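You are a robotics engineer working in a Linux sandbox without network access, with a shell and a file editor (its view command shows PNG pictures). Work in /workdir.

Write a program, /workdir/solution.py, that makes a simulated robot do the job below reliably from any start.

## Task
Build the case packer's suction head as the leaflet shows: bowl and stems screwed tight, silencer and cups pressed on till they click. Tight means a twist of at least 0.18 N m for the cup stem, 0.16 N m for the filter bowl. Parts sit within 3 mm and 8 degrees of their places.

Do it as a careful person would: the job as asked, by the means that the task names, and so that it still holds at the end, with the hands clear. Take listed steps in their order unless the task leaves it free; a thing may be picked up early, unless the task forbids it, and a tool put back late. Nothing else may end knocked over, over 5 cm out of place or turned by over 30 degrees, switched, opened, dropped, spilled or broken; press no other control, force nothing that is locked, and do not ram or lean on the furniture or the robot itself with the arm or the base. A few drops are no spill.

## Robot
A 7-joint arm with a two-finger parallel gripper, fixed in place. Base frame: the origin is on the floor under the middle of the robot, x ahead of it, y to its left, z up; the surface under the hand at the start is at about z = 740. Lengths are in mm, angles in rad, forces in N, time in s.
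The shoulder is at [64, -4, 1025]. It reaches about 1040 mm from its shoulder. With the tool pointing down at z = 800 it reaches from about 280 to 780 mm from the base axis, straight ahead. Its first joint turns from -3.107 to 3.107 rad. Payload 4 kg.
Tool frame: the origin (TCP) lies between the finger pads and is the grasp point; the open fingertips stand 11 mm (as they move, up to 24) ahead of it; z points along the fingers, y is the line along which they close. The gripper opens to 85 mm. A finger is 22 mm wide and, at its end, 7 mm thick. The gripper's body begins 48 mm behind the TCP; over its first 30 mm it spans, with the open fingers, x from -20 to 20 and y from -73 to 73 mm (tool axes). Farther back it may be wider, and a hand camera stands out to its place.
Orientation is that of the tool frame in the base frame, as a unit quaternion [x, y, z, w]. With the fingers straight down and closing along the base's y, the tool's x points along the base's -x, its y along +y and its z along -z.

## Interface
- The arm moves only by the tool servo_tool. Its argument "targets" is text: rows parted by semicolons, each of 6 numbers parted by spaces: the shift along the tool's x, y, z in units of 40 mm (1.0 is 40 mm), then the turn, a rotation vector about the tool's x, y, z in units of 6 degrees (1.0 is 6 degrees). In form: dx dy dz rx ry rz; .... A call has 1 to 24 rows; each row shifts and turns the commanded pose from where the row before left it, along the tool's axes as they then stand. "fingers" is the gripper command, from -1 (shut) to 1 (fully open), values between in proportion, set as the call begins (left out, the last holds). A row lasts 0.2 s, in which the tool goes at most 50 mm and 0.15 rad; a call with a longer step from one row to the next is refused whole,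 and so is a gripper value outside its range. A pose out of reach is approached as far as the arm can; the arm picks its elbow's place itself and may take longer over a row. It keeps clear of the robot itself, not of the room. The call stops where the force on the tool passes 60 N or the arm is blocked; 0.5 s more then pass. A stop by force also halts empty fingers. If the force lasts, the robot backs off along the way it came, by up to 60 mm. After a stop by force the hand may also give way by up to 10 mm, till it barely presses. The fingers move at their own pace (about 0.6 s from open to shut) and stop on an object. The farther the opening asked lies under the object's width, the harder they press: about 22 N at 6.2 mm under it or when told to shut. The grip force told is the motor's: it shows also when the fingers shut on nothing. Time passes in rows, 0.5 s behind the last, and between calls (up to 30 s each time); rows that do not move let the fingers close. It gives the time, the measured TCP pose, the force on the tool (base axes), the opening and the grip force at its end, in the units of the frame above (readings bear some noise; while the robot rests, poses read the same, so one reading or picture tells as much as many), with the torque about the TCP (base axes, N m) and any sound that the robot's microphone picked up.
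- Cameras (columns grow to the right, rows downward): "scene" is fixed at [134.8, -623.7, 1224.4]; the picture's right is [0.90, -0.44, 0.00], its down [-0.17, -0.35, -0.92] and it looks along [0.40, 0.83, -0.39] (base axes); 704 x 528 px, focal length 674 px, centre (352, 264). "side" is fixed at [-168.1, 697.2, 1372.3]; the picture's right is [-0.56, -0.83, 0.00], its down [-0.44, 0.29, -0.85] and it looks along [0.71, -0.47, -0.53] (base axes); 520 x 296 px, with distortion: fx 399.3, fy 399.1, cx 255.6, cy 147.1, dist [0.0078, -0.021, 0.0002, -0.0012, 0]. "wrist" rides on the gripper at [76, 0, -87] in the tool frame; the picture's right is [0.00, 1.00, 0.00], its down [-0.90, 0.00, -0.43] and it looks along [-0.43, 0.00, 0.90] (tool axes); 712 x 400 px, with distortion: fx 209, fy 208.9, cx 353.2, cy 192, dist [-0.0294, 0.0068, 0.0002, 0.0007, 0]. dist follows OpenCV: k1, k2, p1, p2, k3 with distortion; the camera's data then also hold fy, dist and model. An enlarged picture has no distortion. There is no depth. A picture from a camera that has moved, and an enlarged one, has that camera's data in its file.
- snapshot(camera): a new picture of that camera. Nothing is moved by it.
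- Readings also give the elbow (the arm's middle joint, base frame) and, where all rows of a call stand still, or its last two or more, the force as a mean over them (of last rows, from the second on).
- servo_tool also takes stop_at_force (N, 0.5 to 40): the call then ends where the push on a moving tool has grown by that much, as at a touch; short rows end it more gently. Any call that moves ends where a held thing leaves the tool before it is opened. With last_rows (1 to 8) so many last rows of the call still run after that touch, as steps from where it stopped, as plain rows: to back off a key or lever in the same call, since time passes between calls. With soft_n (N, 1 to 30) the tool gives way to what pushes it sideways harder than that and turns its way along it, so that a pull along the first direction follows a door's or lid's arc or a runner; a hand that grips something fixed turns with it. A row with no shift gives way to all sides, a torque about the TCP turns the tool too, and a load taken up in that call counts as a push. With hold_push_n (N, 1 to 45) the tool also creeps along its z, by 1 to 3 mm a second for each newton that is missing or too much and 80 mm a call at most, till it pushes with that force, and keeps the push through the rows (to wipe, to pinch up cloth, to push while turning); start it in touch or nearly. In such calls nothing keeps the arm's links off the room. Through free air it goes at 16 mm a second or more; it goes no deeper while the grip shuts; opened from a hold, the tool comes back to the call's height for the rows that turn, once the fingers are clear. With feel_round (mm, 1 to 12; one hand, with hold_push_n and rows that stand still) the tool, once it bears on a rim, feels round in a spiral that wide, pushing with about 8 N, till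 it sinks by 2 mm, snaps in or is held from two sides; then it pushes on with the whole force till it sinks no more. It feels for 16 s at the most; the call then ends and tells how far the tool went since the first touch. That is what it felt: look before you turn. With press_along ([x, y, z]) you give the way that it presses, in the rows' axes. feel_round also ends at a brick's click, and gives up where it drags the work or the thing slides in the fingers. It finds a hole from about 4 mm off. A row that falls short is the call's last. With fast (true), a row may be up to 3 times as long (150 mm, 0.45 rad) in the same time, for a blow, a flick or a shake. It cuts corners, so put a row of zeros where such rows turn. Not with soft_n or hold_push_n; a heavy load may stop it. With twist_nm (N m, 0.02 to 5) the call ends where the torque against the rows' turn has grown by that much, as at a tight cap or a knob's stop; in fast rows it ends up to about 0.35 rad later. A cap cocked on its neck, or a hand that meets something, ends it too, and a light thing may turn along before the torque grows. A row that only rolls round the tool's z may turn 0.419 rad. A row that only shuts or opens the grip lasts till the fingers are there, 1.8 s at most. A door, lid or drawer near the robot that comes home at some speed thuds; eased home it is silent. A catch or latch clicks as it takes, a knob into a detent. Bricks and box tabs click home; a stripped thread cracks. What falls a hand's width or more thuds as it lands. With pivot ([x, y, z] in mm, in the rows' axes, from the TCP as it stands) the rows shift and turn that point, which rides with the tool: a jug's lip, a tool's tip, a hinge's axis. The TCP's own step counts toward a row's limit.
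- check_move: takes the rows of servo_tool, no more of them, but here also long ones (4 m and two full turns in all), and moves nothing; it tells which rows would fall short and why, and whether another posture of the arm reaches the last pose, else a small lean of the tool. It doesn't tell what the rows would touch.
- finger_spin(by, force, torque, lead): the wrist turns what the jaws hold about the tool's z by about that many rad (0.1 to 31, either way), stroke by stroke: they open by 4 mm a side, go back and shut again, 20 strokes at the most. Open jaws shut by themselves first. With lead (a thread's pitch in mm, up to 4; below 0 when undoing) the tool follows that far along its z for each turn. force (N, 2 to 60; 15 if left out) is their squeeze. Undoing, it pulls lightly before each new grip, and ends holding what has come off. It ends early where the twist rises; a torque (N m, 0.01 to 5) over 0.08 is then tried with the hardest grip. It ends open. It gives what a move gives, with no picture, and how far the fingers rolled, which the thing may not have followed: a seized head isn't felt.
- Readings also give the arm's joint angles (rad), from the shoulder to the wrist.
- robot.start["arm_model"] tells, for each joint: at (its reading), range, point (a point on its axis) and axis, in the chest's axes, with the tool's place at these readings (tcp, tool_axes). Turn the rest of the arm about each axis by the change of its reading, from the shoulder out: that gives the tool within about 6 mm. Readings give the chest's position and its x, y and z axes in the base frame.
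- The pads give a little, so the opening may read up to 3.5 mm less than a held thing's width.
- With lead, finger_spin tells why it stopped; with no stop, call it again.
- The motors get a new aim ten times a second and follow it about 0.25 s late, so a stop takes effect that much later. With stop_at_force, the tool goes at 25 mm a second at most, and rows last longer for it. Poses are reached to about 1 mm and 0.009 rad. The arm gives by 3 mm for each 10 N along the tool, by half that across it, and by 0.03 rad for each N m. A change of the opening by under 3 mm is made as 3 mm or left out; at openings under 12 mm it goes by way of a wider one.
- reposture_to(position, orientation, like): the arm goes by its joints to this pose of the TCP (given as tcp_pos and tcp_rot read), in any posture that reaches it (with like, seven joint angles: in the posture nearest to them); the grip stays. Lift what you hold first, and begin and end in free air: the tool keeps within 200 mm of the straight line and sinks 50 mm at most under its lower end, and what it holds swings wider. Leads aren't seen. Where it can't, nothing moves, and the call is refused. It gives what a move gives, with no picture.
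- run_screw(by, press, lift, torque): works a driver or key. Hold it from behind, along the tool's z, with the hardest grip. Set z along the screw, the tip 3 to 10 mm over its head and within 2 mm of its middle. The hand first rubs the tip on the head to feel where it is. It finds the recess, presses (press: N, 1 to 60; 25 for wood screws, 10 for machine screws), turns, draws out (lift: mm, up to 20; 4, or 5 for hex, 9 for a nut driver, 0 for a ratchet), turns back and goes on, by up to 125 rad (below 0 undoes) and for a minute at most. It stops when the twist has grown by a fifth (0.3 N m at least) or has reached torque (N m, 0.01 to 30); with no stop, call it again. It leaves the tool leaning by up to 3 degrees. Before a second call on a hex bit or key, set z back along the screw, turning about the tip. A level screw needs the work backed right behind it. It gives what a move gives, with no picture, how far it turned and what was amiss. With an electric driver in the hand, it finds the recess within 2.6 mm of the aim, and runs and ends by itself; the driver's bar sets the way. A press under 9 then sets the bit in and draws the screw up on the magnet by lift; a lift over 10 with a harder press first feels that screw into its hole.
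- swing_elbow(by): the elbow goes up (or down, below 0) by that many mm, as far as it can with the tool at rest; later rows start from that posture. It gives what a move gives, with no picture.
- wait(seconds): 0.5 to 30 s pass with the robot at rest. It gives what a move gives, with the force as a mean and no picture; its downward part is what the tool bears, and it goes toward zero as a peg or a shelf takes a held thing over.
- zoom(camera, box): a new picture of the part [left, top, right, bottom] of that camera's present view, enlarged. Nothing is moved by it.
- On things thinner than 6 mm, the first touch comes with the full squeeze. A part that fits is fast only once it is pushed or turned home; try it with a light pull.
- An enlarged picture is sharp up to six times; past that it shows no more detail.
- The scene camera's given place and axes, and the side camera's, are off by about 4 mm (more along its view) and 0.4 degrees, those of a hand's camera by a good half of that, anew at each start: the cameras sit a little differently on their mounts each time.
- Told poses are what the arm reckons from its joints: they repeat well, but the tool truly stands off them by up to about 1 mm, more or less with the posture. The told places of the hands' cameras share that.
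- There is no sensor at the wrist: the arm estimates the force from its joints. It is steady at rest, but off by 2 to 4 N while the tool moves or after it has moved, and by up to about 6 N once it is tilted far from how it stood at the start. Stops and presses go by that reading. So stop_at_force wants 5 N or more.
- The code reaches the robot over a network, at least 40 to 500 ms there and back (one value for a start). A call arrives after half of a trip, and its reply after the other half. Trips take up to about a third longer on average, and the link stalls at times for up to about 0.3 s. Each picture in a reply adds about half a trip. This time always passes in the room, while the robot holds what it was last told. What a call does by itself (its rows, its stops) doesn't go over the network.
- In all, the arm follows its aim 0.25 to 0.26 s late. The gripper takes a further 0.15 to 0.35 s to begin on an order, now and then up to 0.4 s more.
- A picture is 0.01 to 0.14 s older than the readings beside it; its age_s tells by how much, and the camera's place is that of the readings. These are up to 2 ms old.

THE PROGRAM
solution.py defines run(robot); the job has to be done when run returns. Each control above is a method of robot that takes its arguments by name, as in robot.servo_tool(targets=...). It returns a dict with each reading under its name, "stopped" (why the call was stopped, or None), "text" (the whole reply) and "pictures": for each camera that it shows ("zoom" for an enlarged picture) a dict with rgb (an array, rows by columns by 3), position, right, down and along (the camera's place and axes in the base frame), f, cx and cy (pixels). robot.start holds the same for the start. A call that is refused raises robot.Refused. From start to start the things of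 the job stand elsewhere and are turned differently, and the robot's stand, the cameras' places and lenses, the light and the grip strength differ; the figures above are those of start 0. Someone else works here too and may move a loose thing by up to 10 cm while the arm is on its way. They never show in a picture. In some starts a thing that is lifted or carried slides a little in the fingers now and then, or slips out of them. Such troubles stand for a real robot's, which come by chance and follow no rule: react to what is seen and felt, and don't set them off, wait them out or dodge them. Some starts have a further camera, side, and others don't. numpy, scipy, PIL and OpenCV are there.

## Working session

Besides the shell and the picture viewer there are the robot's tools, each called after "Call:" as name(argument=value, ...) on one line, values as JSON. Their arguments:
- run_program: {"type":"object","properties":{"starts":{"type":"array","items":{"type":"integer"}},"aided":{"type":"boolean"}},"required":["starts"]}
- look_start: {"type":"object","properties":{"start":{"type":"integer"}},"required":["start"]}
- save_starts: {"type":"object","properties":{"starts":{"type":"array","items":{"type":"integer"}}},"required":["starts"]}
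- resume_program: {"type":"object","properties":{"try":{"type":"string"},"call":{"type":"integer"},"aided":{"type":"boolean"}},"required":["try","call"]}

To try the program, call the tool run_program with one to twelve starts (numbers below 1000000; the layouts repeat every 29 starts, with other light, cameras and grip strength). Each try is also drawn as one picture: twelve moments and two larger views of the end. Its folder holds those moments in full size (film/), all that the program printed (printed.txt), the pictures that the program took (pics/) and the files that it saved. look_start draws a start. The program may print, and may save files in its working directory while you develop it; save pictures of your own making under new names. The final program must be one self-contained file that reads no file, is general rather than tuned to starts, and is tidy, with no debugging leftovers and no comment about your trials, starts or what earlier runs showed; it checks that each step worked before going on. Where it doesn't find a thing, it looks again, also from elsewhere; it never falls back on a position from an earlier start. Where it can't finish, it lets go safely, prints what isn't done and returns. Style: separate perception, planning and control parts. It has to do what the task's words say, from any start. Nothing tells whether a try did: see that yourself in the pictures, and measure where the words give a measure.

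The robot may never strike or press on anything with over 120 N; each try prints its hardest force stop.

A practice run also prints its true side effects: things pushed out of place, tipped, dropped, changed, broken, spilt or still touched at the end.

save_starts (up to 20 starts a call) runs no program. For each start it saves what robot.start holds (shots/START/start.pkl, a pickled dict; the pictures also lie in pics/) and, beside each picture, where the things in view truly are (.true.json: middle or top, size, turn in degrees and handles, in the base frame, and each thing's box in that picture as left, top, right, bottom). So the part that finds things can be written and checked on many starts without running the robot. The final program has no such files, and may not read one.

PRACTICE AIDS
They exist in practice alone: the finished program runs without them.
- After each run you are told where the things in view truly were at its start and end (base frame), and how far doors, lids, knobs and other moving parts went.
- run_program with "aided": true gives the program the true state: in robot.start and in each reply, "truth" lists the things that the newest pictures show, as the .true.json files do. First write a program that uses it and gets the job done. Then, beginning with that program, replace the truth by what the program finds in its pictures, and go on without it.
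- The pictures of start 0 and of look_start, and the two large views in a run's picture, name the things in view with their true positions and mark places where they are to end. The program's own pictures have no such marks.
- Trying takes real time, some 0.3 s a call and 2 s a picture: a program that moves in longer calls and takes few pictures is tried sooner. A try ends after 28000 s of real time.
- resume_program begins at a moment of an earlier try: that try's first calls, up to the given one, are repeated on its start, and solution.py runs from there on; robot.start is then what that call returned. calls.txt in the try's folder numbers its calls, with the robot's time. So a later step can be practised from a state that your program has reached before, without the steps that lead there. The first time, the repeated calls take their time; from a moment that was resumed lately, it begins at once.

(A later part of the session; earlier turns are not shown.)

View /tmp/m.png

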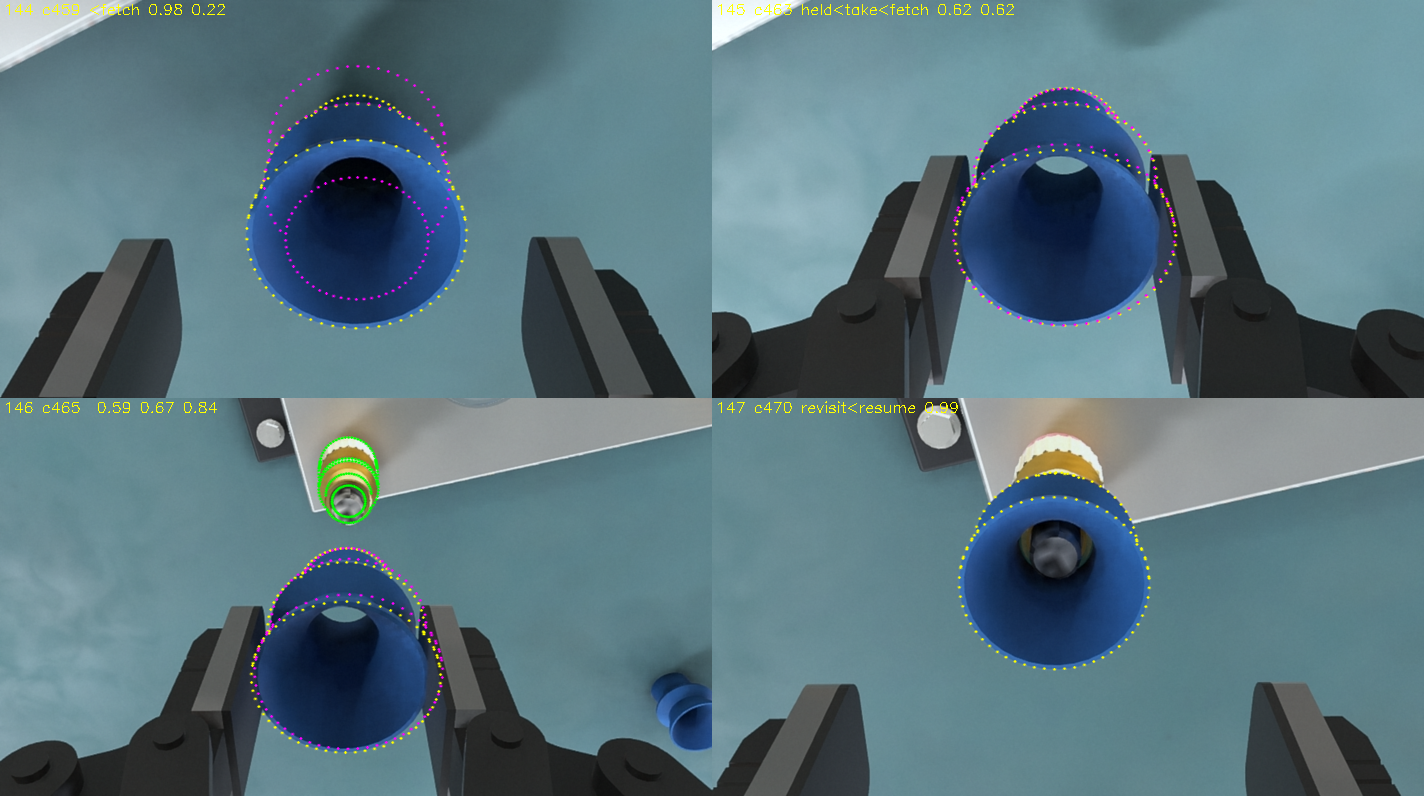

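```bash
cd /workdir; wc -l dev/src/*.py
```

```text
   94 dev/src/a_geom.py
  267 dev/src/b_model.py
   77 dev/src/c_view.py
  200 dev/src/d_edges.py
  215 dev/src/e_detect.py
  168 dev/src/f_room.py
  451 dev/src/g_plan.py
  168 dev/src/h_arm.py
  399 dev/src/i_job.py
 2039 total
```

```bash
cd /workdir; cat dev/src/a_geom.py dev/src/b_model.py dev/src/c_view.py
```

```text
"""Builds the case packer's suction head: filter, bowl, silencer, rings, stems, strainers, cups.

Lengths are in mm, angles in rad, forces in N; positions are in the robot's base frame.
"""
from dataclasses import dataclass, replace
from functools import cached_property, lru_cache

import cv2
import numpy as np
from scipy.optimize import least_squares
from scipy.spatial.transform import Rotation

cv2.setNumThreads(1)
cv2.ipp.setUseIPP(False)

# ======================================================================================
# Geometry
# ======================================================================================

UP = np.array([0.0, 0.0, 1.0])
STILL = np.zeros(3)


def dot(a, b):
    return np.einsum("...i,...i->...", a, b)


def norm(v):
    return np.sqrt(dot(v, v))


def unit(v):
    return v / np.maximum(norm(v), 1e-12)[..., None]


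def wrap(angle):
    return (angle + np.pi) % (2 * np.pi) - np.pi


def heading(yaw):
    return np.array([np.cos(yaw), np.sin(yaw), 0.0])


def rot(vector):
    return cv2.Rodrigues(np.asarray(vector, float))[0]


def rot_y(angle):
    return rot([0.0, angle, 0.0])


def rot_z(angle):
    return rot([0.0, 0.0, angle])


def across(axis):
    """Two unit vectors, as rows, at right angles to the axis and to each other."""
    x, y, z = axis
    yaw = np.arctan2(y, x)
    cos, sin = np.cos(yaw), np.sin(yaw)
    return np.array([[sin, -cos, 0.0], [z * cos, z * sin, -np.hypot(x, y)]])


@lru_cache(maxsize=None)
def unit_circle(samples):
    turn = np.linspace(0, 2 * np.pi, samples, endpoint=False)
    return np.stack([np.cos(turn), np.sin(turn)], 1)


@dataclass(eq=False)
class Pose:
    """A tool pose whose fingers close along a level line.

    The camera stands opposite heading(yaw). With tilt > 0 the fingers lean toward
    heading(yaw) and the camera is on the low side.
    """
    p: np.ndarray
    yaw: float
    tilt: float = 0.0

    @cached_property
    def R(self):
        return rot_z(self.yaw) @ rot_y(np.pi - self.tilt)

    def shifted(self, by):
        return Pose(self.p + by, self.yaw, self.tilt)

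    def at_height(self, z):
        return self.shifted((z - self.p[2]) * UP)

    def backed(self, distance):
        return self.shifted(-distance * self.R[:, 2])


# ======================================================================================
# What is known beforehand: the kit, the plate, the hand and the arm
# ======================================================================================

TABLE_Z = 740.0
PLATE_Z = 788.0
PLATE_HALF = np.array([111.6, 65.5])
PLATE_THICK = 14.0
FOOT_HALF = np.array([135.0, 42.0])
STUDS = ((88.0, 43.0), (88.0, -43.0), (-88.0, 43.0), (-88.0, -43.0))
POST = (28.0, 0.0)
NIPPLE = (-36.0, 0.0)
LEAFLET_HALF_WIDTH = 210.0
LEAFLET_HEIGHT = 265.0
LEAFLET_LEAN = 0.48


@dataclass(frozen=True, eq=False)
class Kind:
    """A solid of revolution, standing as it is to be mounted."""
    name: str
    profile: tuple              # (height, radius) from foot to top
    colours: tuple              # (up to height, colour)
    rims: tuple = ()            # (height, radius) of other circles that show: bore mouths and seams
    count: int = 1
    reversible: bool = False    # both ends alike
    rolls_on: tuple = None      # heights of the two circles it lies on, if they differ

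    @property
    def length(self):
        return self.profile[-1][0]

    @cached_property
    def radius(self):
        return max(r for _, r in self.profile)

    def radius_at(self, height):
        heights, radii = np.array(self.profile).T
        return np.interp(height, heights + 1e-6 * np.arange(len(heights)), radii, -9.0, -9.0)


ELEMENT = Kind("filter element", ((0, 11.6), (0.5, 12), (35.5, 12), (36, 11.6)), ((36, "pale"),),
               rims=((1, 5.5), (35, 5.5)), reversible=True)
BOWL = Kind("filter bowl", ((0, 23.7), (14, 23.7), (14, 22.6), (45, 22.5), (50.2, 18.6)),
            ((14, "dark"), (50.2, "clear")), rims=((14, 19.7),))
SILENCER = Kind("silencer", ((0, 8.3), (0.7, 9), (36.6, 9), (38, 7.7)),
                ((14, "dark"), (32, "pale"), (38, "dark")), rims=((13.8, 9), (32.1, 9)))
RING = Kind("spacer ring", ((0, 11.5), (0.5, 12), (7.5, 12), (8, 11.5)), ((8, "red"),),
            rims=((0.6, 5.3), (7.4, 5.3)), count=4, reversible=True)
STEM = Kind("cup stem", ((0, 12.3), (0.7, 13), (15, 13), (16, 12), (16, 7.5), (31, 7.5), (32, 12.1), (36, 12.1),
                         (36, 9), (49.3, 9), (50, 8.3)), ((50, "brass"),),
            rims=((42.8, 9), (49.5, 6.4)), count=4, rolls_on=(15, 36))
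STRAINER = Kind("dust strainer", ((0, 4.9), (1.3, 6), (17.7, 6), (19, 4.9)), ((19, "grey"),),
                count=4, reversible=True)
CUP = Kind("suction cup", ((0, 13), (12, 13), (20, 19), (25.7, 13.4), (38.2, 20), (39, 20)), ((39, "blue"),),
           count=4, rolls_on=(20, 39))
KIT = (ELEMENT, BOWL, SILENCER, RING, STEM, STRAINER, CUP)

STUD = Kind("stud", ((0, 5), (17, 5), (18, 4)), ((18, "grey"),))
COLLAR = Kind("collar", ((0, 18.2), (8, 18.2)), ((8, "grey"),), ((8, 14.7),))
PIN = Kind("post", ((0, 5), (19, 5), (20, 4)), ((20, "grey"),))
HEX_NIPPLE = Kind("nipple", ((0, 8), (5, 8), (5, 4), (19, 4), (20, 3)), ((20, "grey"),))


@dataclass(eq=False)
class Part:
    """A solid of revolution in the room; its axis points from foot to top."""
    kind: Kind
    middle: np.ndarray
    axis: np.ndarray

    @staticmethod
    def standing(kind, foot):
        return Part(kind, np.asarray(foot, float) + UP * kind.length / 2, UP)

    @staticmethod
    def lying(kind, xy, yaw, level):
        """The part on its side, its top toward heading(yaw)."""
        low, high = kind.rolls_on or (1e-3, kind.length - 1e-3)
        r_low, r_high = (kind.radius_at(np.array([h - 0.01, h + 0.01])).max() if kind.rolls_on
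                         else kind.radius for h in (low, high))
        rise = np.arctan2(r_high - r_low, high - low)
        z = level + r_low * np.cos(rise) + (kind.length / 2 - low) * np.sin(rise)
        return Part(kind, np.array([xy[0], xy[1], z]), np.cos(rise) * heading(yaw) + np.sin(rise) * UP)

    @property
    def foot(self):
        return self.at(0.0)

    @property
    def top(self):
        return self.at(self.kind.length)

    @property
    def yaw(self):
        return np.arctan2(self.axis[1], self.axis[0])

    @property
    def lies(self):
        return abs(self.axis[2]) < 0.7

    @property
    def upright(self):
        return self.axis[2] > 0.7

    @property
    def bottom(self):
        heights, radii = np.array(self.kind.profile).T
        return np.min(self.foot[2] + heights * self.axis[2] - radii * norm(self.axis[:2]))

    def at(self, height):
        return self.middle + (height - self.kind.length / 2) * self.axis

    def shifted(self, by):
        return Part(self.kind, self.middle + by, self.axis)

    def turned(self, vector):
        return Part(self.kind, self.middle, rot(vector) @ self.axis)

    def end_for_end(self):
        """The part at rest in the same place, the other way round."""
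        if self.lies:
            return Part.lying(self.kind, self.middle, self.yaw + np.pi, self.bottom)
        return Part(self.kind, self.middle, -self.axis)

    def into(self, pose):
        """The part in the frame of the tool at that pose."""
        return Part(self.kind, pose.R.T @ (self.middle - pose.p), pose.R.T @ self.axis)

    def out_of(self, pose):
        """The part, given in the tool's frame, in the room."""
        return Part(self.kind, pose.p + pose.R @ self.middle, pose.R @ self.axis)

    def local(self, points):
        """Height along the axis and distance from it."""
        offset = points - self.foot
        height = offset @ self.axis
        return height, np.sqrt(np.maximum(dot(offset, offset) - height ** 2, 0.0))

    def contains(self, points, skin=0.0):
        height, radius = self.local(points)
        return radius < np.minimum(self.kind.radius_at(height - skin), self.kind.radius_at(height + skin)) - skin

    def distance(self, points):
        """Signed distance to the cylinder that encloses the part."""
        height, radius = self.local(points)
        half = self.kind.length / 2
        return box_distance(np.stack([np.abs(height - half) - half, radius - self.kind.radius], -1))

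    def circles(self, nodes, samples):
        """Points of the circles (height, radius), as [circle, sample, xyz]."""
        heights, radii = np.array(nodes, float).T[:, :, None, None]
        return self.foot + heights * self.axis + radii * (unit_circle(samples) @ across(self.axis))

    def bounds(self, margin):
        """Points that enclose the part with a margin."""
        radius = self.kind.radius + margin
        return self.circles([(-margin / 2, radius), (self.kind.length + margin / 2, radius)], 8).reshape(-1, 3)


def box_distance(excess):
    """Signed distance to a box, from how far each coordinate lies beyond the half size."""
    return norm(np.maximum(excess, 0.0)) + np.minimum(np.maximum.reduce(np.moveaxis(excess, -1, 0).copy()), 0.0)


@dataclass(eq=False)
class Box:
    middle: np.ndarray
    R: np.ndarray
    half: np.ndarray

    @staticmethod
    def level(xy, yaw, half, low, high):
        return Box(np.array([xy[0], xy[1], (low + high) / 2]), rot_z(yaw), np.array([*half, (high - low) / 2]))

    def distance(self, points):
        return box_distance(np.abs((points - self.middle) @ self.R) - self.half)

    def corners(self, margin=0.0):
        signs = np.array([(x, y, z) for x in (-1, 1) for y in (-1, 1) for z in (-1, 1)])
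        return self.middle + (signs * (self.half + margin)) @ self.R.T

    def out_of(self, pose):
        return Box(pose.p + pose.R @ self.middle, pose.R @ self.R, self.half)

    def surface(self, spacing):
        grids = [np.linspace(-h, h, int(np.ceil(2 * h / spacing)) + 1) for h in self.half]
        points = np.stack(np.meshgrid(*grids), -1).reshape(-1, 3)
        return self.middle + points[(np.abs(points) > self.half - 1e-6).any(1)] @ self.R.T


@dataclass(eq=False)
class Plate:
    """The manifold plate; heading(yaw) points to the end that has the collar."""
    xy: np.ndarray
    yaw: float

    def point(self, xy, height=0.0):
        return np.array([*self.xy, PLATE_Z + height]) + rot_z(self.yaw) @ np.array([*xy, 0.0])

    def covers(self, point, margin=0.0):
        return (np.abs(rot_z(-self.yaw)[:2, :2] @ (point[:2] - self.xy)) < PLATE_HALF + margin).all()

    @cached_property
    def slab(self):
        return Box.level(self.xy, self.yaw, PLATE_HALF + 0.5, PLATE_Z - PLATE_THICK, PLATE_Z)

    @cached_property
    def boxes(self):
        return [self.slab, Box.level(self.xy, self.yaw, FOOT_HALF, TABLE_Z, TABLE_Z + 9),
                Box.level(self.xy, self.yaw, (85.0, FOOT_HALF[1]), TABLE_Z, PLATE_Z)]

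    @cached_property
    def fittings(self):
        return [Part.standing(kind, self.point(xy)) for kind, xy in
                [(STUD, stud) for stud in STUDS] + [(COLLAR, POST), (PIN, POST), (HEX_NIPPLE, NIPPLE)]]


CAMERA_IN_TOOL = np.array([75.7, 0.0, -87.0])
PAD_HALF = 11.0
WIDE_OPEN = 85.0


def fingertip(opening):
    """How far the fingertips stand ahead of the TCP."""
    return np.sqrt(57.15 ** 2 - (opening / 2 - 5.7) ** 2) - 32.7


def span_box(x, y, z):
    low, high = np.array([x, y, z], float).T
    return Box((low + high) / 2, np.eye(3), np.abs(high - low) / 2)


def link_box(start, end, half_width, radius):
    """The box round a link between two pins (y, z)."""
    start, end = np.array([0.0, *start]), np.array([0.0, *end])
    along, x = unit(end - start), heading(0.0)
    return Box((start + end) / 2, np.stack([x, np.cross(along, x), along], 1),
               np.array([half_width, radius, norm(end - start) / 2 + radius]))


def finger_boxes(opening):
    """The palm, the fingers and their links in the tool's frame."""
    tip, half = fingertip(opening), opening / 2
    boxes = [span_box((-19, 19), (-22, 22), (-96, -48)), span_box((-20, 20), (-43, 43), (-96, -66))]
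    for side in (-1, 1):
        joint, knuckle = (side * (half + 7.5), tip - 44.5), (side * (half + 25.5), tip - 51)
        crank = (side * (55 + 7 * opening / WIDE_OPEN), -64 - 23 * opening / WIDE_OPEN)
        boxes += [span_box((-PAD_HALF, PAD_HALF), (side * half, side * (half + 7.5)), (tip - 38, tip)),
                  span_box((-7.5, 7.5), (side * half, side * (half + 13.5)), (tip - 42, tip - 5)),
                  link_box(joint, knuckle, 13.5, 6.5), link_box(knuckle, crank, 13.5, 6.5),
                  link_box(joint, (side * 13.2, -77.5), 19.5, 6.5)]
    return boxes


BODY_BOXES = [span_box((-38, 38), (-40, 40), (-145, -96)),
              span_box((-62, -38), (-18, 18), (-124, -78)),
              span_box((38, 98), (-22, 22), (-130, -78)),
              span_box((38, 84), (-46, 46), (-180, -143)),
              span_box((-44, 44), (-44, 44), (-355, -145))]

SHOULDER = np.array([60.0, 0.0, 1024.6])
UPPER_ARM, FOREARM, WRIST_TO_TCP = 420.8, 314.4, 309.5
WRIST_RANGE = (262.0, 724.0)
WRIST_BEND_LIMIT = 1.93


# ======================================================================================
# Perception
# ======================================================================================


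class View:
    """A picture of the wrist camera as a pinhole view, with the hand that stands in it."""

    def __init__(self, picture, pose, opening, mount=np.zeros(6)):
        self.K = np.array([[picture["f"], 0, picture["cx"]],
                           [0, picture.get("fy", picture["f"]), picture["cy"]], [0, 0, 1.0]])
        self.rgb = np.asarray(picture["rgb"], np.uint8)
        self.valid = np.ones(self.rgb.shape[:2], bool)
        if picture.get("dist") is not None:
            self.rgb, covered = (cv2.undistort(image, self.K, np.array(picture["dist"], float))
                                 for image in (self.rgb, 255 * self.valid.view(np.uint8)))
            self.valid = covered == 255
        self.told = (np.array(picture["position"], float),
                     np.stack([picture[axis] for axis in ("right", "down", "along")], 1).astype(float))
        self.pose, self.opening = pose, opening
        self.size = np.array(self.rgb.shape[1::-1])
        self.tone = cv2.GaussianBlur(np.sqrt(self.rgb.astype(np.float32)), (0, 0), 0.8)
        self.remount(mount)

    def remount(self, mount):
        """Corrects the told camera by a shift (mm) and a turn (mrad) in its own axes."""
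        origin, axes = self.told
        self.origin, self.axes = origin + axes @ mount[:3], axes @ rot(mount[3:] / 1000)

    def project(self, points):
        local = (points - self.origin) @ self.axes
        return local[..., :2] / np.maximum(local[..., 2:], 3.0) * self.K[[0, 1], [0, 1]] + self.K[:2, 2]

    def rays(self, pixels):
        flat = (np.asarray(pixels, float) - self.K[:2, 2]) / self.K[[0, 1], [0, 1]]
        return np.concatenate([flat, np.ones_like(flat[..., :1])], -1) @ self.axes.T

    def on_level(self, pixels, z):
        rays = self.rays(pixels)
        return self.origin + rays * (z - self.origin[2]) / np.minimum(rays[..., 2:], -1e-3)

    def scale(self, point):
        """Pixels per mm at that point."""
        return self.K[0, 0] / max((point - self.origin) @ self.axes[:, 2], 3.0)

    def inside(self, pixels, border=2):
        within = (pixels >= border) & (pixels < self.size - 1 - border)
        return within[..., 0] & within[..., 1]

    def fill(self, mask, points, value=1, corner=(0, 0)):
        """Paints the convex hull of the points."""
        pixels = np.clip(self.project(points) - corner, -2e4, 2e4).astype(np.float32)
        cv2.fillConvexPoly(mask, np.round(cv2.convexHull(pixels) * 16).astype(np.int32), value, cv2.LINE_8, 4)

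    def hidden(self, things=(), margin=0.5):
        """Mask of what the hand and these boxes or parts cover."""
        mask = np.zeros(self.size[::-1], np.uint8)
        for box in finger_boxes(self.opening):
            self.fill(mask, box.out_of(self.pose).corners(margin))
        for thing in things:
            if isinstance(thing, Box):
                self.fill(mask, thing.corners(margin))
            else:
                grown = [(h + margin * np.sign(h - 0.1), r + margin) for h, r in thing.kind.profile]
                circles = thing.circles(grown, 24)
                for pair in zip(circles, circles[1:]):
                    self.fill(mask, np.vstack(pair))
        return mask > 0

    def lookup(self, image, pixels, smooth=True):
        pixels = np.asarray(pixels, np.float32)
        flat = pixels.reshape(-1, pixels.shape[-2], 2)
        values = cv2.remap(image, flat, None, cv2.INTER_LINEAR if smooth else cv2.INTER_NEAREST,
                           borderMode=cv2.BORDER_REPLICATE)
        return values.reshape(pixels.shape[:-1] + image.shape[2:])
```

```bash
cd /workdir; cat dev/src/i_job.py
```

```text
# ======================================================================================
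# The job
# ======================================================================================


@dataclass(frozen=True)
class Step:
    """One part to be mounted. Heights are those of its foot over the plate."""
    kind: Kind
    site: tuple
    entry: float        # where it first can meet what takes it
    rest: float         # where it comes to rest by itself
    seat: float         # where it ends
    pitch: float = 0.0  # of its thread
    clicks: bool = False

    @property
    def play(self):
        """How far over its resting height the part still counts as being on."""
        return max(2.0, 0.3 * (self.entry - self.rest))


STEPS = ([Step(ELEMENT, POST, 20.0, 0.0, 0.0),
          Step(BOWL, POST, 8.0, 6.5, 0.6, pitch=2.0),
          Step(SILENCER, NIPPLE, 20.0, 6.5, 6.0, clicks=True)]
         + [Step(RING, stud, 18.0, 0.0, 0.0) for stud in STUDS]
         + [Step(STEM, stud, 18.0, 14.3, 8.0, pitch=1.5) for stud in STUDS]
         + [Step(STRAINER, stud, 58.0, 49.8, 49.8) for stud in STUDS]
         + [Step(CUP, stud, 58.0, 45.7, 44.5, clicks=True) for stud in STUDS])
TIGHTENING_TORQUES = (0.3, 0.3, 0.3, 0.3, 0.25, 0.25)
PRESSING_FORCES = (12.0, 22.0, 33.0)
TRIES_PER_STEP = 5


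class Job:
    def __init__(self, robot):
        self.arm = Arm(robot)
        self.room = None
        self.held = None            # the part in the hand, in the tool's frame
        self.site_error = STILL     # where the present site was last seen, against the plate's model
        self.shunned = []
        self.done = []

    # ---- getting to know the table ---------------------------------------------------

    def survey(self):
        """Finds the plate, the furniture and the parts, and calibrates the camera on the plate."""
        looks = []
        for staggered in (False, True):
            for pose in survey_poses(self.arm.pose, staggered):
                self.arm.follow(sweep(self.arm.pose, pose), fingers=1.0)
                view = self.arm.look()
                looks.append((view, Colours(view)))
            plate = find_plate(looks)
            if plate:
                ground = free_map(looks, TABLE_Z)
                leaflet = find_leaflet(ground, plate)
                clutter, table = find_clutter(ground, plate.boxes + leaflet)
                self.room = Room(plate, leaflet + clutter, table)
                if self.calibrate():
                    for view, _ in looks:
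                        view.remount(self.arm.mount)
                    return self.update_parts(looks)
        raise Setback("the plate was not found")

    def view_plate(self, poses):
        views = []
        for pose in poses:
            self.travel(pose, tolerance=10.0, opening=WIDE_OPEN)
            views.append(self.arm.look_at(self.room.plate.slab.corners(14.0)))
        return views

    def calibrate(self):
        """Refines the plate's place and the camera's mount together; tells whether they fit."""
        views = self.view_plate(calibration_poses(self.room.plate))
        plate, mount, _ = adjust_plate(views, self.room.plate, (), (9, 6, 3, 1.5), self.arm.mount)
        plate = collar_end_first(views, plate)
        plate, mount, match = adjust_plate(views, plate, (STUD, COLLAR, PIN), (1.2, 0.8, 0.6), mount)
        if match > 0.5:
            self.room.plate, self.arm.mount = plate, mount
        return match > 0.5

    def update_parts(self, looks):
        self.room.loose = loose_parts(looks, self.room)

    def look_from(self, poses):
        looks = []
        for pose in poses:
            self.travel(pose, tolerance=10.0, opening=WIDE_OPEN)
            view = self.arm.look()
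            looks.append((view, Colours(view)))
        self.update_parts(looks)

    def look_around(self, point):
        self.look_from(plan_looks(self.room, point))

    def search_plate(self, kind):
        """Looks for a part that has fallen on the plate."""
        part = find_on_plate(self.view_plate(calibration_poses(self.room.plate)[::2]), self.room, kind)
        if part:
            self.room.add(part)

    def missing(self, kind):
        """How many more parts of that kind are needed than are known to lie about."""
        return kind.count - sum(thing.kind is kind for thing in self.done + self.room.loose)

    def choose(self, kind):
        """The easiest part of that kind and the way to take it; searches the table if there is none."""
        wanted = kind.count - sum(step.kind is kind for step in self.done)
        searches = [lambda: self.look_from(survey_poses(self.arm.pose)), lambda: self.search_plate(kind),
                    lambda: self.look_from(survey_poses(self.arm.pose, staggered=True))]
        while True:
            parts = [part for part in self.room.loose if part.kind is kind]
            for candidates in (parts[:wanted], parts[wanted:]):
                pick = plan_fetch(self.room, candidates, self.arm.pose, self.shunned)
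                if pick:
                    return pick
            if not searches:
                raise Failure(f"no {kind.name} was found within reach")
            searches.pop(0)()

    # ---- moving parts about ----------------------------------------------------------

    def travel(self, goal, tolerance=3.0, opening=None):
        arm = self.arm
        options = {} if opening is None else {"fingers": finger_command(opening)}
        for last_try in (False, True):
            route = plan_route(self.room, arm.pose, goal, max(opening or 0.0, arm.opening), self.held)
            try:
                return arm.travel(route, tolerance, **options)
            except OutOfReach:
                if last_try:
                    self.shunned.append(goal)
                    raise
                arm.follow([within_reach(arm.pose.at_height(max(arm.p[2], 960.0)), 660.0)])
                arm.untwist()

    def fetch(self, kind):
        """Ends with a part of that kind upright in the hand, taken straight from above."""
        for _ in range(8):
            pick = self.close_in(self.choose(kind))
            if pick is None:
                continue
            steady = self.take(pick)
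            if steady and pick.part.kind is kind and pick.ready_to_mount:
                return
            self.set_down(pick.lean)
        raise Setback(f"no {kind.name} could be taken")

    def close_in(self, pick):
        """Brings the hand before the part and looks; returns the pick for the part as it is, if that will do."""
        room, part = self.room, pick.part
        self.travel(pick.standoff, opening=pick.opening)
        view = self.arm.look_at(part.bounds(11.0))
        seen = find_resting(view, part, 7.0, view.hidden(room.in_front_of(part, view.origin), 1.5))
        room.remove(part)
        if seen is None:
            self.look_around(part.middle)
            return None
        pick = adapted(room, pick, seen)
        if pick is None:
            room.add(seen)
        return pick

    def reach(self, pick):
        """Puts the open fingers round the part."""
        arm, grasp = self.arm, pick.grasp
        way_in = (grasp.p - arm.p) @ grasp.R[:, 2]
        if not arm.creep([grasp.backed(way_in - 3), grasp]):
            arm.follow([pick.standoff], 25.0)
            self.shunned.append(grasp)
            raise Setback("the fingers met something")

    def take(self, pick):
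        """Grips the part and lifts it; tells whether it sits in the fingers as it was gripped."""
        arm = self.arm
        self.reach(pick)
        arm.grip(HANDLING[pick.part.kind].squeeze)
        if not pick.width - 4.5 < arm.opening < pick.width + 3.0:
            arm.release(pick.opening)
            arm.follow([pick.standoff], 25.0)
            raise Setback(f"the fingers did not close on the {pick.part.kind.name}")
        self.held, arm.holding = centred(pick.part.into(arm.pose), pick.endwise), True
        arm.follow([pick.standoff], 25.0)
        return self.measure_held()[1]

    def measure_held(self, view=None):
        """Updates how the part sits in the fingers; tells whether it was seen and whether it is steady."""
        view = view or self.arm.look_at(self.held.out_of(self.arm.pose).bounds(10.0))
        fit, moved = fit_held(view, self.held.out_of(view.pose))
        seen = fit.match > GOOD_MATCH
        if seen:
            self.held = fit.part.into(view.pose)
        return seen, seen and not moved

    def set_down(self, lean):
        """Rests the held part on a free spot of the table and lets go."""
        arm = self.arm
        for _ in range(2):
            lean = squared_up(self.held, lean)
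            pose = plan_set_down(self.room, self.held, arm.opening, lean, arm.pose, self.shunned)
            if pose is None:
                raise Setback("there is no free spot on the table")
            self.travel(pose.shifted(30 * UP))
            seen, steady = self.measure_held()
            if steady or not seen:
                break
        pose = pose.shifted((TABLE_Z - self.held.out_of(pose).bottom) * UP)
        if seen and not arm.creep([pose.shifted(8 * UP)]):
            arm.follow([pose.shifted(60 * UP)])
            self.shunned.append(pose)
            raise Setback("the spot on the table is not free")
        arm.feel_along([pose.shifted((-4 if seen else -30) * UP)], step=1.2)
        self.let_go()

    def let_go(self):
        """Opens the fingers on a part that rests and draws them clear of it."""
        arm, held = self.arm, self.held
        self.held = None
        self.room.add(settled(held.out_of(arm.pose)))
        arm.release(max(arm.opening, 2 * held.kind.radius) + 12)
        arm.follow([arm.pose.backed(fingertip(arm.opening) - held.bounds(0.0)[:, 2].min() + 12)], 25.0)

    # ---- mounting --------------------------------------------------------------------

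    def mount(self, step):
        """Takes a part to its place and makes it fast."""
        self.fetch(step.kind)
        self.insert(step, self.align(step))
        self.fasten(step)

    def fasten(self, step):
        if step.pitch:
            self.screw(step)
        elif step.clicks:
            self.click(step)
        self.confirm(step)

    def seated(self, step):
        return Part.standing(step.kind, self.room.plate.point(step.site, step.seat))

    def top_of_site(self, step):
        """The height over the plate of the highest thing at the step's site."""
        return max(part.top[2] for part in self.room.at_site(self.seated(step).foot)) - PLATE_Z

    def mounting_pose(self, step, held):
        pose = plan_mount(self.room, self.seated(step), held, 2 * step.kind.radius + 10)
        if pose is None:
            raise Failure(f"the {step.kind.name}'s place is out of reach")
        return pose

    def align(self, step):
        """Holds the part over its place, measures both and returns the tool's pose for the seated part."""
        arm, room, seated = self.arm, self.room, self.seated(step)
        pose, below = self.mounting_pose(step, self.held), room.at_site(seated.foot)
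        self.travel(pose.shifted((self.top_of_site(step) + 2 * step.kind.radius + 16 - step.seat) * UP))
        view = arm.look_at(np.vstack([self.held.out_of(arm.pose).bounds(6.0)] + [part.bounds(14.0) for part in below]))
        if not self.measure_held(view)[1]:
            raise Setback(f"the {step.kind.name} has moved in the fingers")
        self.site_error = site_offset(view, room, below, self.held.out_of(view.pose))
        return pose.shifted(seated.foot + self.site_error - self.held.out_of(pose).foot)

    def foot_height(self):
        return self.held.out_of(self.arm.pose).foot[2] - PLATE_Z

    def insert(self, step, pose):
        """Lowers the held part until it rests where it should."""
        def at(height):
            return pose.shifted((height - step.seat) * UP)

        def is_on():
            return self.foot_height() < step.rest + step.play

        arm, top = self.arm, self.top_of_site(step)
        arm.sounds.clear()
        if arm.creep([at(top + 16), at(top + 8)]):
            arm.feel_along([at(top + 5), at(step.rest - 2.0)])
            if not is_on() and self.foot_height() < top + 3:
                arm.press(8.0, 1.0, feel_round=3.0)
            if not is_on():
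                arm.feel_along([arm.pose.at_height(at(step.rest - 2.0).p[2])])
        if not is_on():
            arm.follow([arm.pose.at_height(max(arm.p[2] + 10, at(top + 15).p[2]))], 8.0)
            raise Setback(f"the {step.kind.name} did not go on")

    def screw(self, step):
        """Turns the part until the twist has risen to the torque."""
        arm, yaw = self.arm, self.arm.pose.yaw
        self.held = None
        tight = any(arm.spin(step.pitch, torque) for torque in TIGHTENING_TORQUES)
        arm.unwind(yaw)
        if not tight:
            raise Setback(f"the {step.kind.name} did not come tight")

    def click(self, step):
        """Presses the part on until it clicks."""
        arm = self.arm
        if HANDLING[step.kind].squeeze:
            arm.grip(0.0)
        for force in PRESSING_FORCES:
            if not arm.latched:
                arm.press(force, 1.6, soft_n=2.0)
        if not arm.latched:
            if HANDLING[step.kind].squeeze:
                arm.grip(HANDLING[step.kind].squeeze)
            arm.follow([arm.pose.shifted(45 * UP)], 4.0)
            raise Setback(f"the {step.kind.name} did not click")

    def examine(self, step, rise):
        """The step's part as it stands on its site, up to `rise` over its seat; None if it is not there."""
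        seated = self.seated(step).shifted(self.site_error)
        view = self.arm.look_at(np.vstack([seated.bounds(8.0), seated.shifted(rise * UP).bounds(8.0)]))
        fit = fit_on_site(view, seated, rise, view.hidden(margin=1.5))
        return fit.part if fit.match > GOOD_MATCH and norm((fit.part.middle - seated.middle)[:2]) < 4.5 else None

    def is_down(self, step, part):
        return part is not None and part.foot[2] - PLATE_Z < step.seat + (2.0 if step.pitch else 4.0)

    def confirm(self, step):
        """Lets go, draws back and looks whether the part sits at its place."""
        arm = self.arm
        self.held = None
        arm.release(2 * step.kind.radius + 9)
        arm.follow([arm.pose.at_height(self.seated(step).top[2] + 45)], 25.0)
        if not self.is_down(step, self.examine(step, 8.0)):
            raise Setback(f"the {step.kind.name} is not at its place")

    # ---- after a setback -------------------------------------------------------------

    def revisit(self, step):
        """Looks at the step's site with the empty hand; returns the part that stands there, if any."""
        seated, rise = self.seated(step), self.top_of_site(step) - step.seat
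        pose = self.mounting_pose(step, seated.into(Pick(seated, 0.0, 0.0, 0.0).grasp))
        self.travel(pose.at_height(seated.top[2] + rise + 45), opening=2 * step.kind.radius + 20)
        return self.examine(step, rise)

    def resume(self, step):
        """Empties the hand, finds out where the part is and goes on from there."""
        arm, room, place = self.arm, self.room, self.arm.p
        if arm.holding:
            self.set_down(0.0)
        else:
            self.held = None
            arm.wait(1.5)
        at_plate = room.plate.covers(place, 60.0)
        part = self.revisit(step) if at_plate else None
        if part is None:
            self.look_around(place)
            if at_plate and self.missing(step.kind) > 0:
                self.search_plate(step.kind)
        elif step.pitch and part.foot[2] - PLATE_Z < step.rest + step.play:
            self.reach(Pick(part, arm.pose.yaw, 0.0, 0.0, slack=10.0))
            return self.fasten(step)
        elif self.is_down(step, part) and (arm.latched or not step.clicks):
            return None
        else:
            room.add(part)
        return self.mount(step)

    # ---- the whole job ---------------------------------------------------------------

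    def work_through(self, step):
        self.arm.sounds.clear()
        self.site_error = STILL
        for attempt in [self.mount] + [self.resume] * (TRIES_PER_STEP - 1):
            try:
                attempt(step)
            except Setback as setback:
                print(f"Setback: {setback}.")
            else:
                self.room.mounted.append(self.seated(step))
                self.done.append(step)
                return
        raise Failure(f"the {step.kind.name} could not be mounted")

    def run(self):
        try:
            self.survey()
            for step in STEPS:
                self.work_through(step)
        except (Setback, Failure) as reason:
            print(f"Stopped: {reason}.")
        self.withdraw()
        undone = [step.kind.name for step in STEPS[len(self.done):]]
        print("Not mounted: " + ", ".join(undone) + "." if undone else "The suction head is built.")

    def withdraw(self):
        """Puts down what is held and takes the hand away."""
        try:
            if self.arm.holding:
                self.set_down(0.0)
            self.arm.follow([self.arm.pose.at_height(max(self.arm.p[2], 940.0))])
            self.arm.follow([within_reach(self.arm.pose.at_height(1000.0), 560.0)])
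        except Setback as setback:
            print(f"While withdrawing: {setback}.")


def run(robot):
    Job(robot).run()
```

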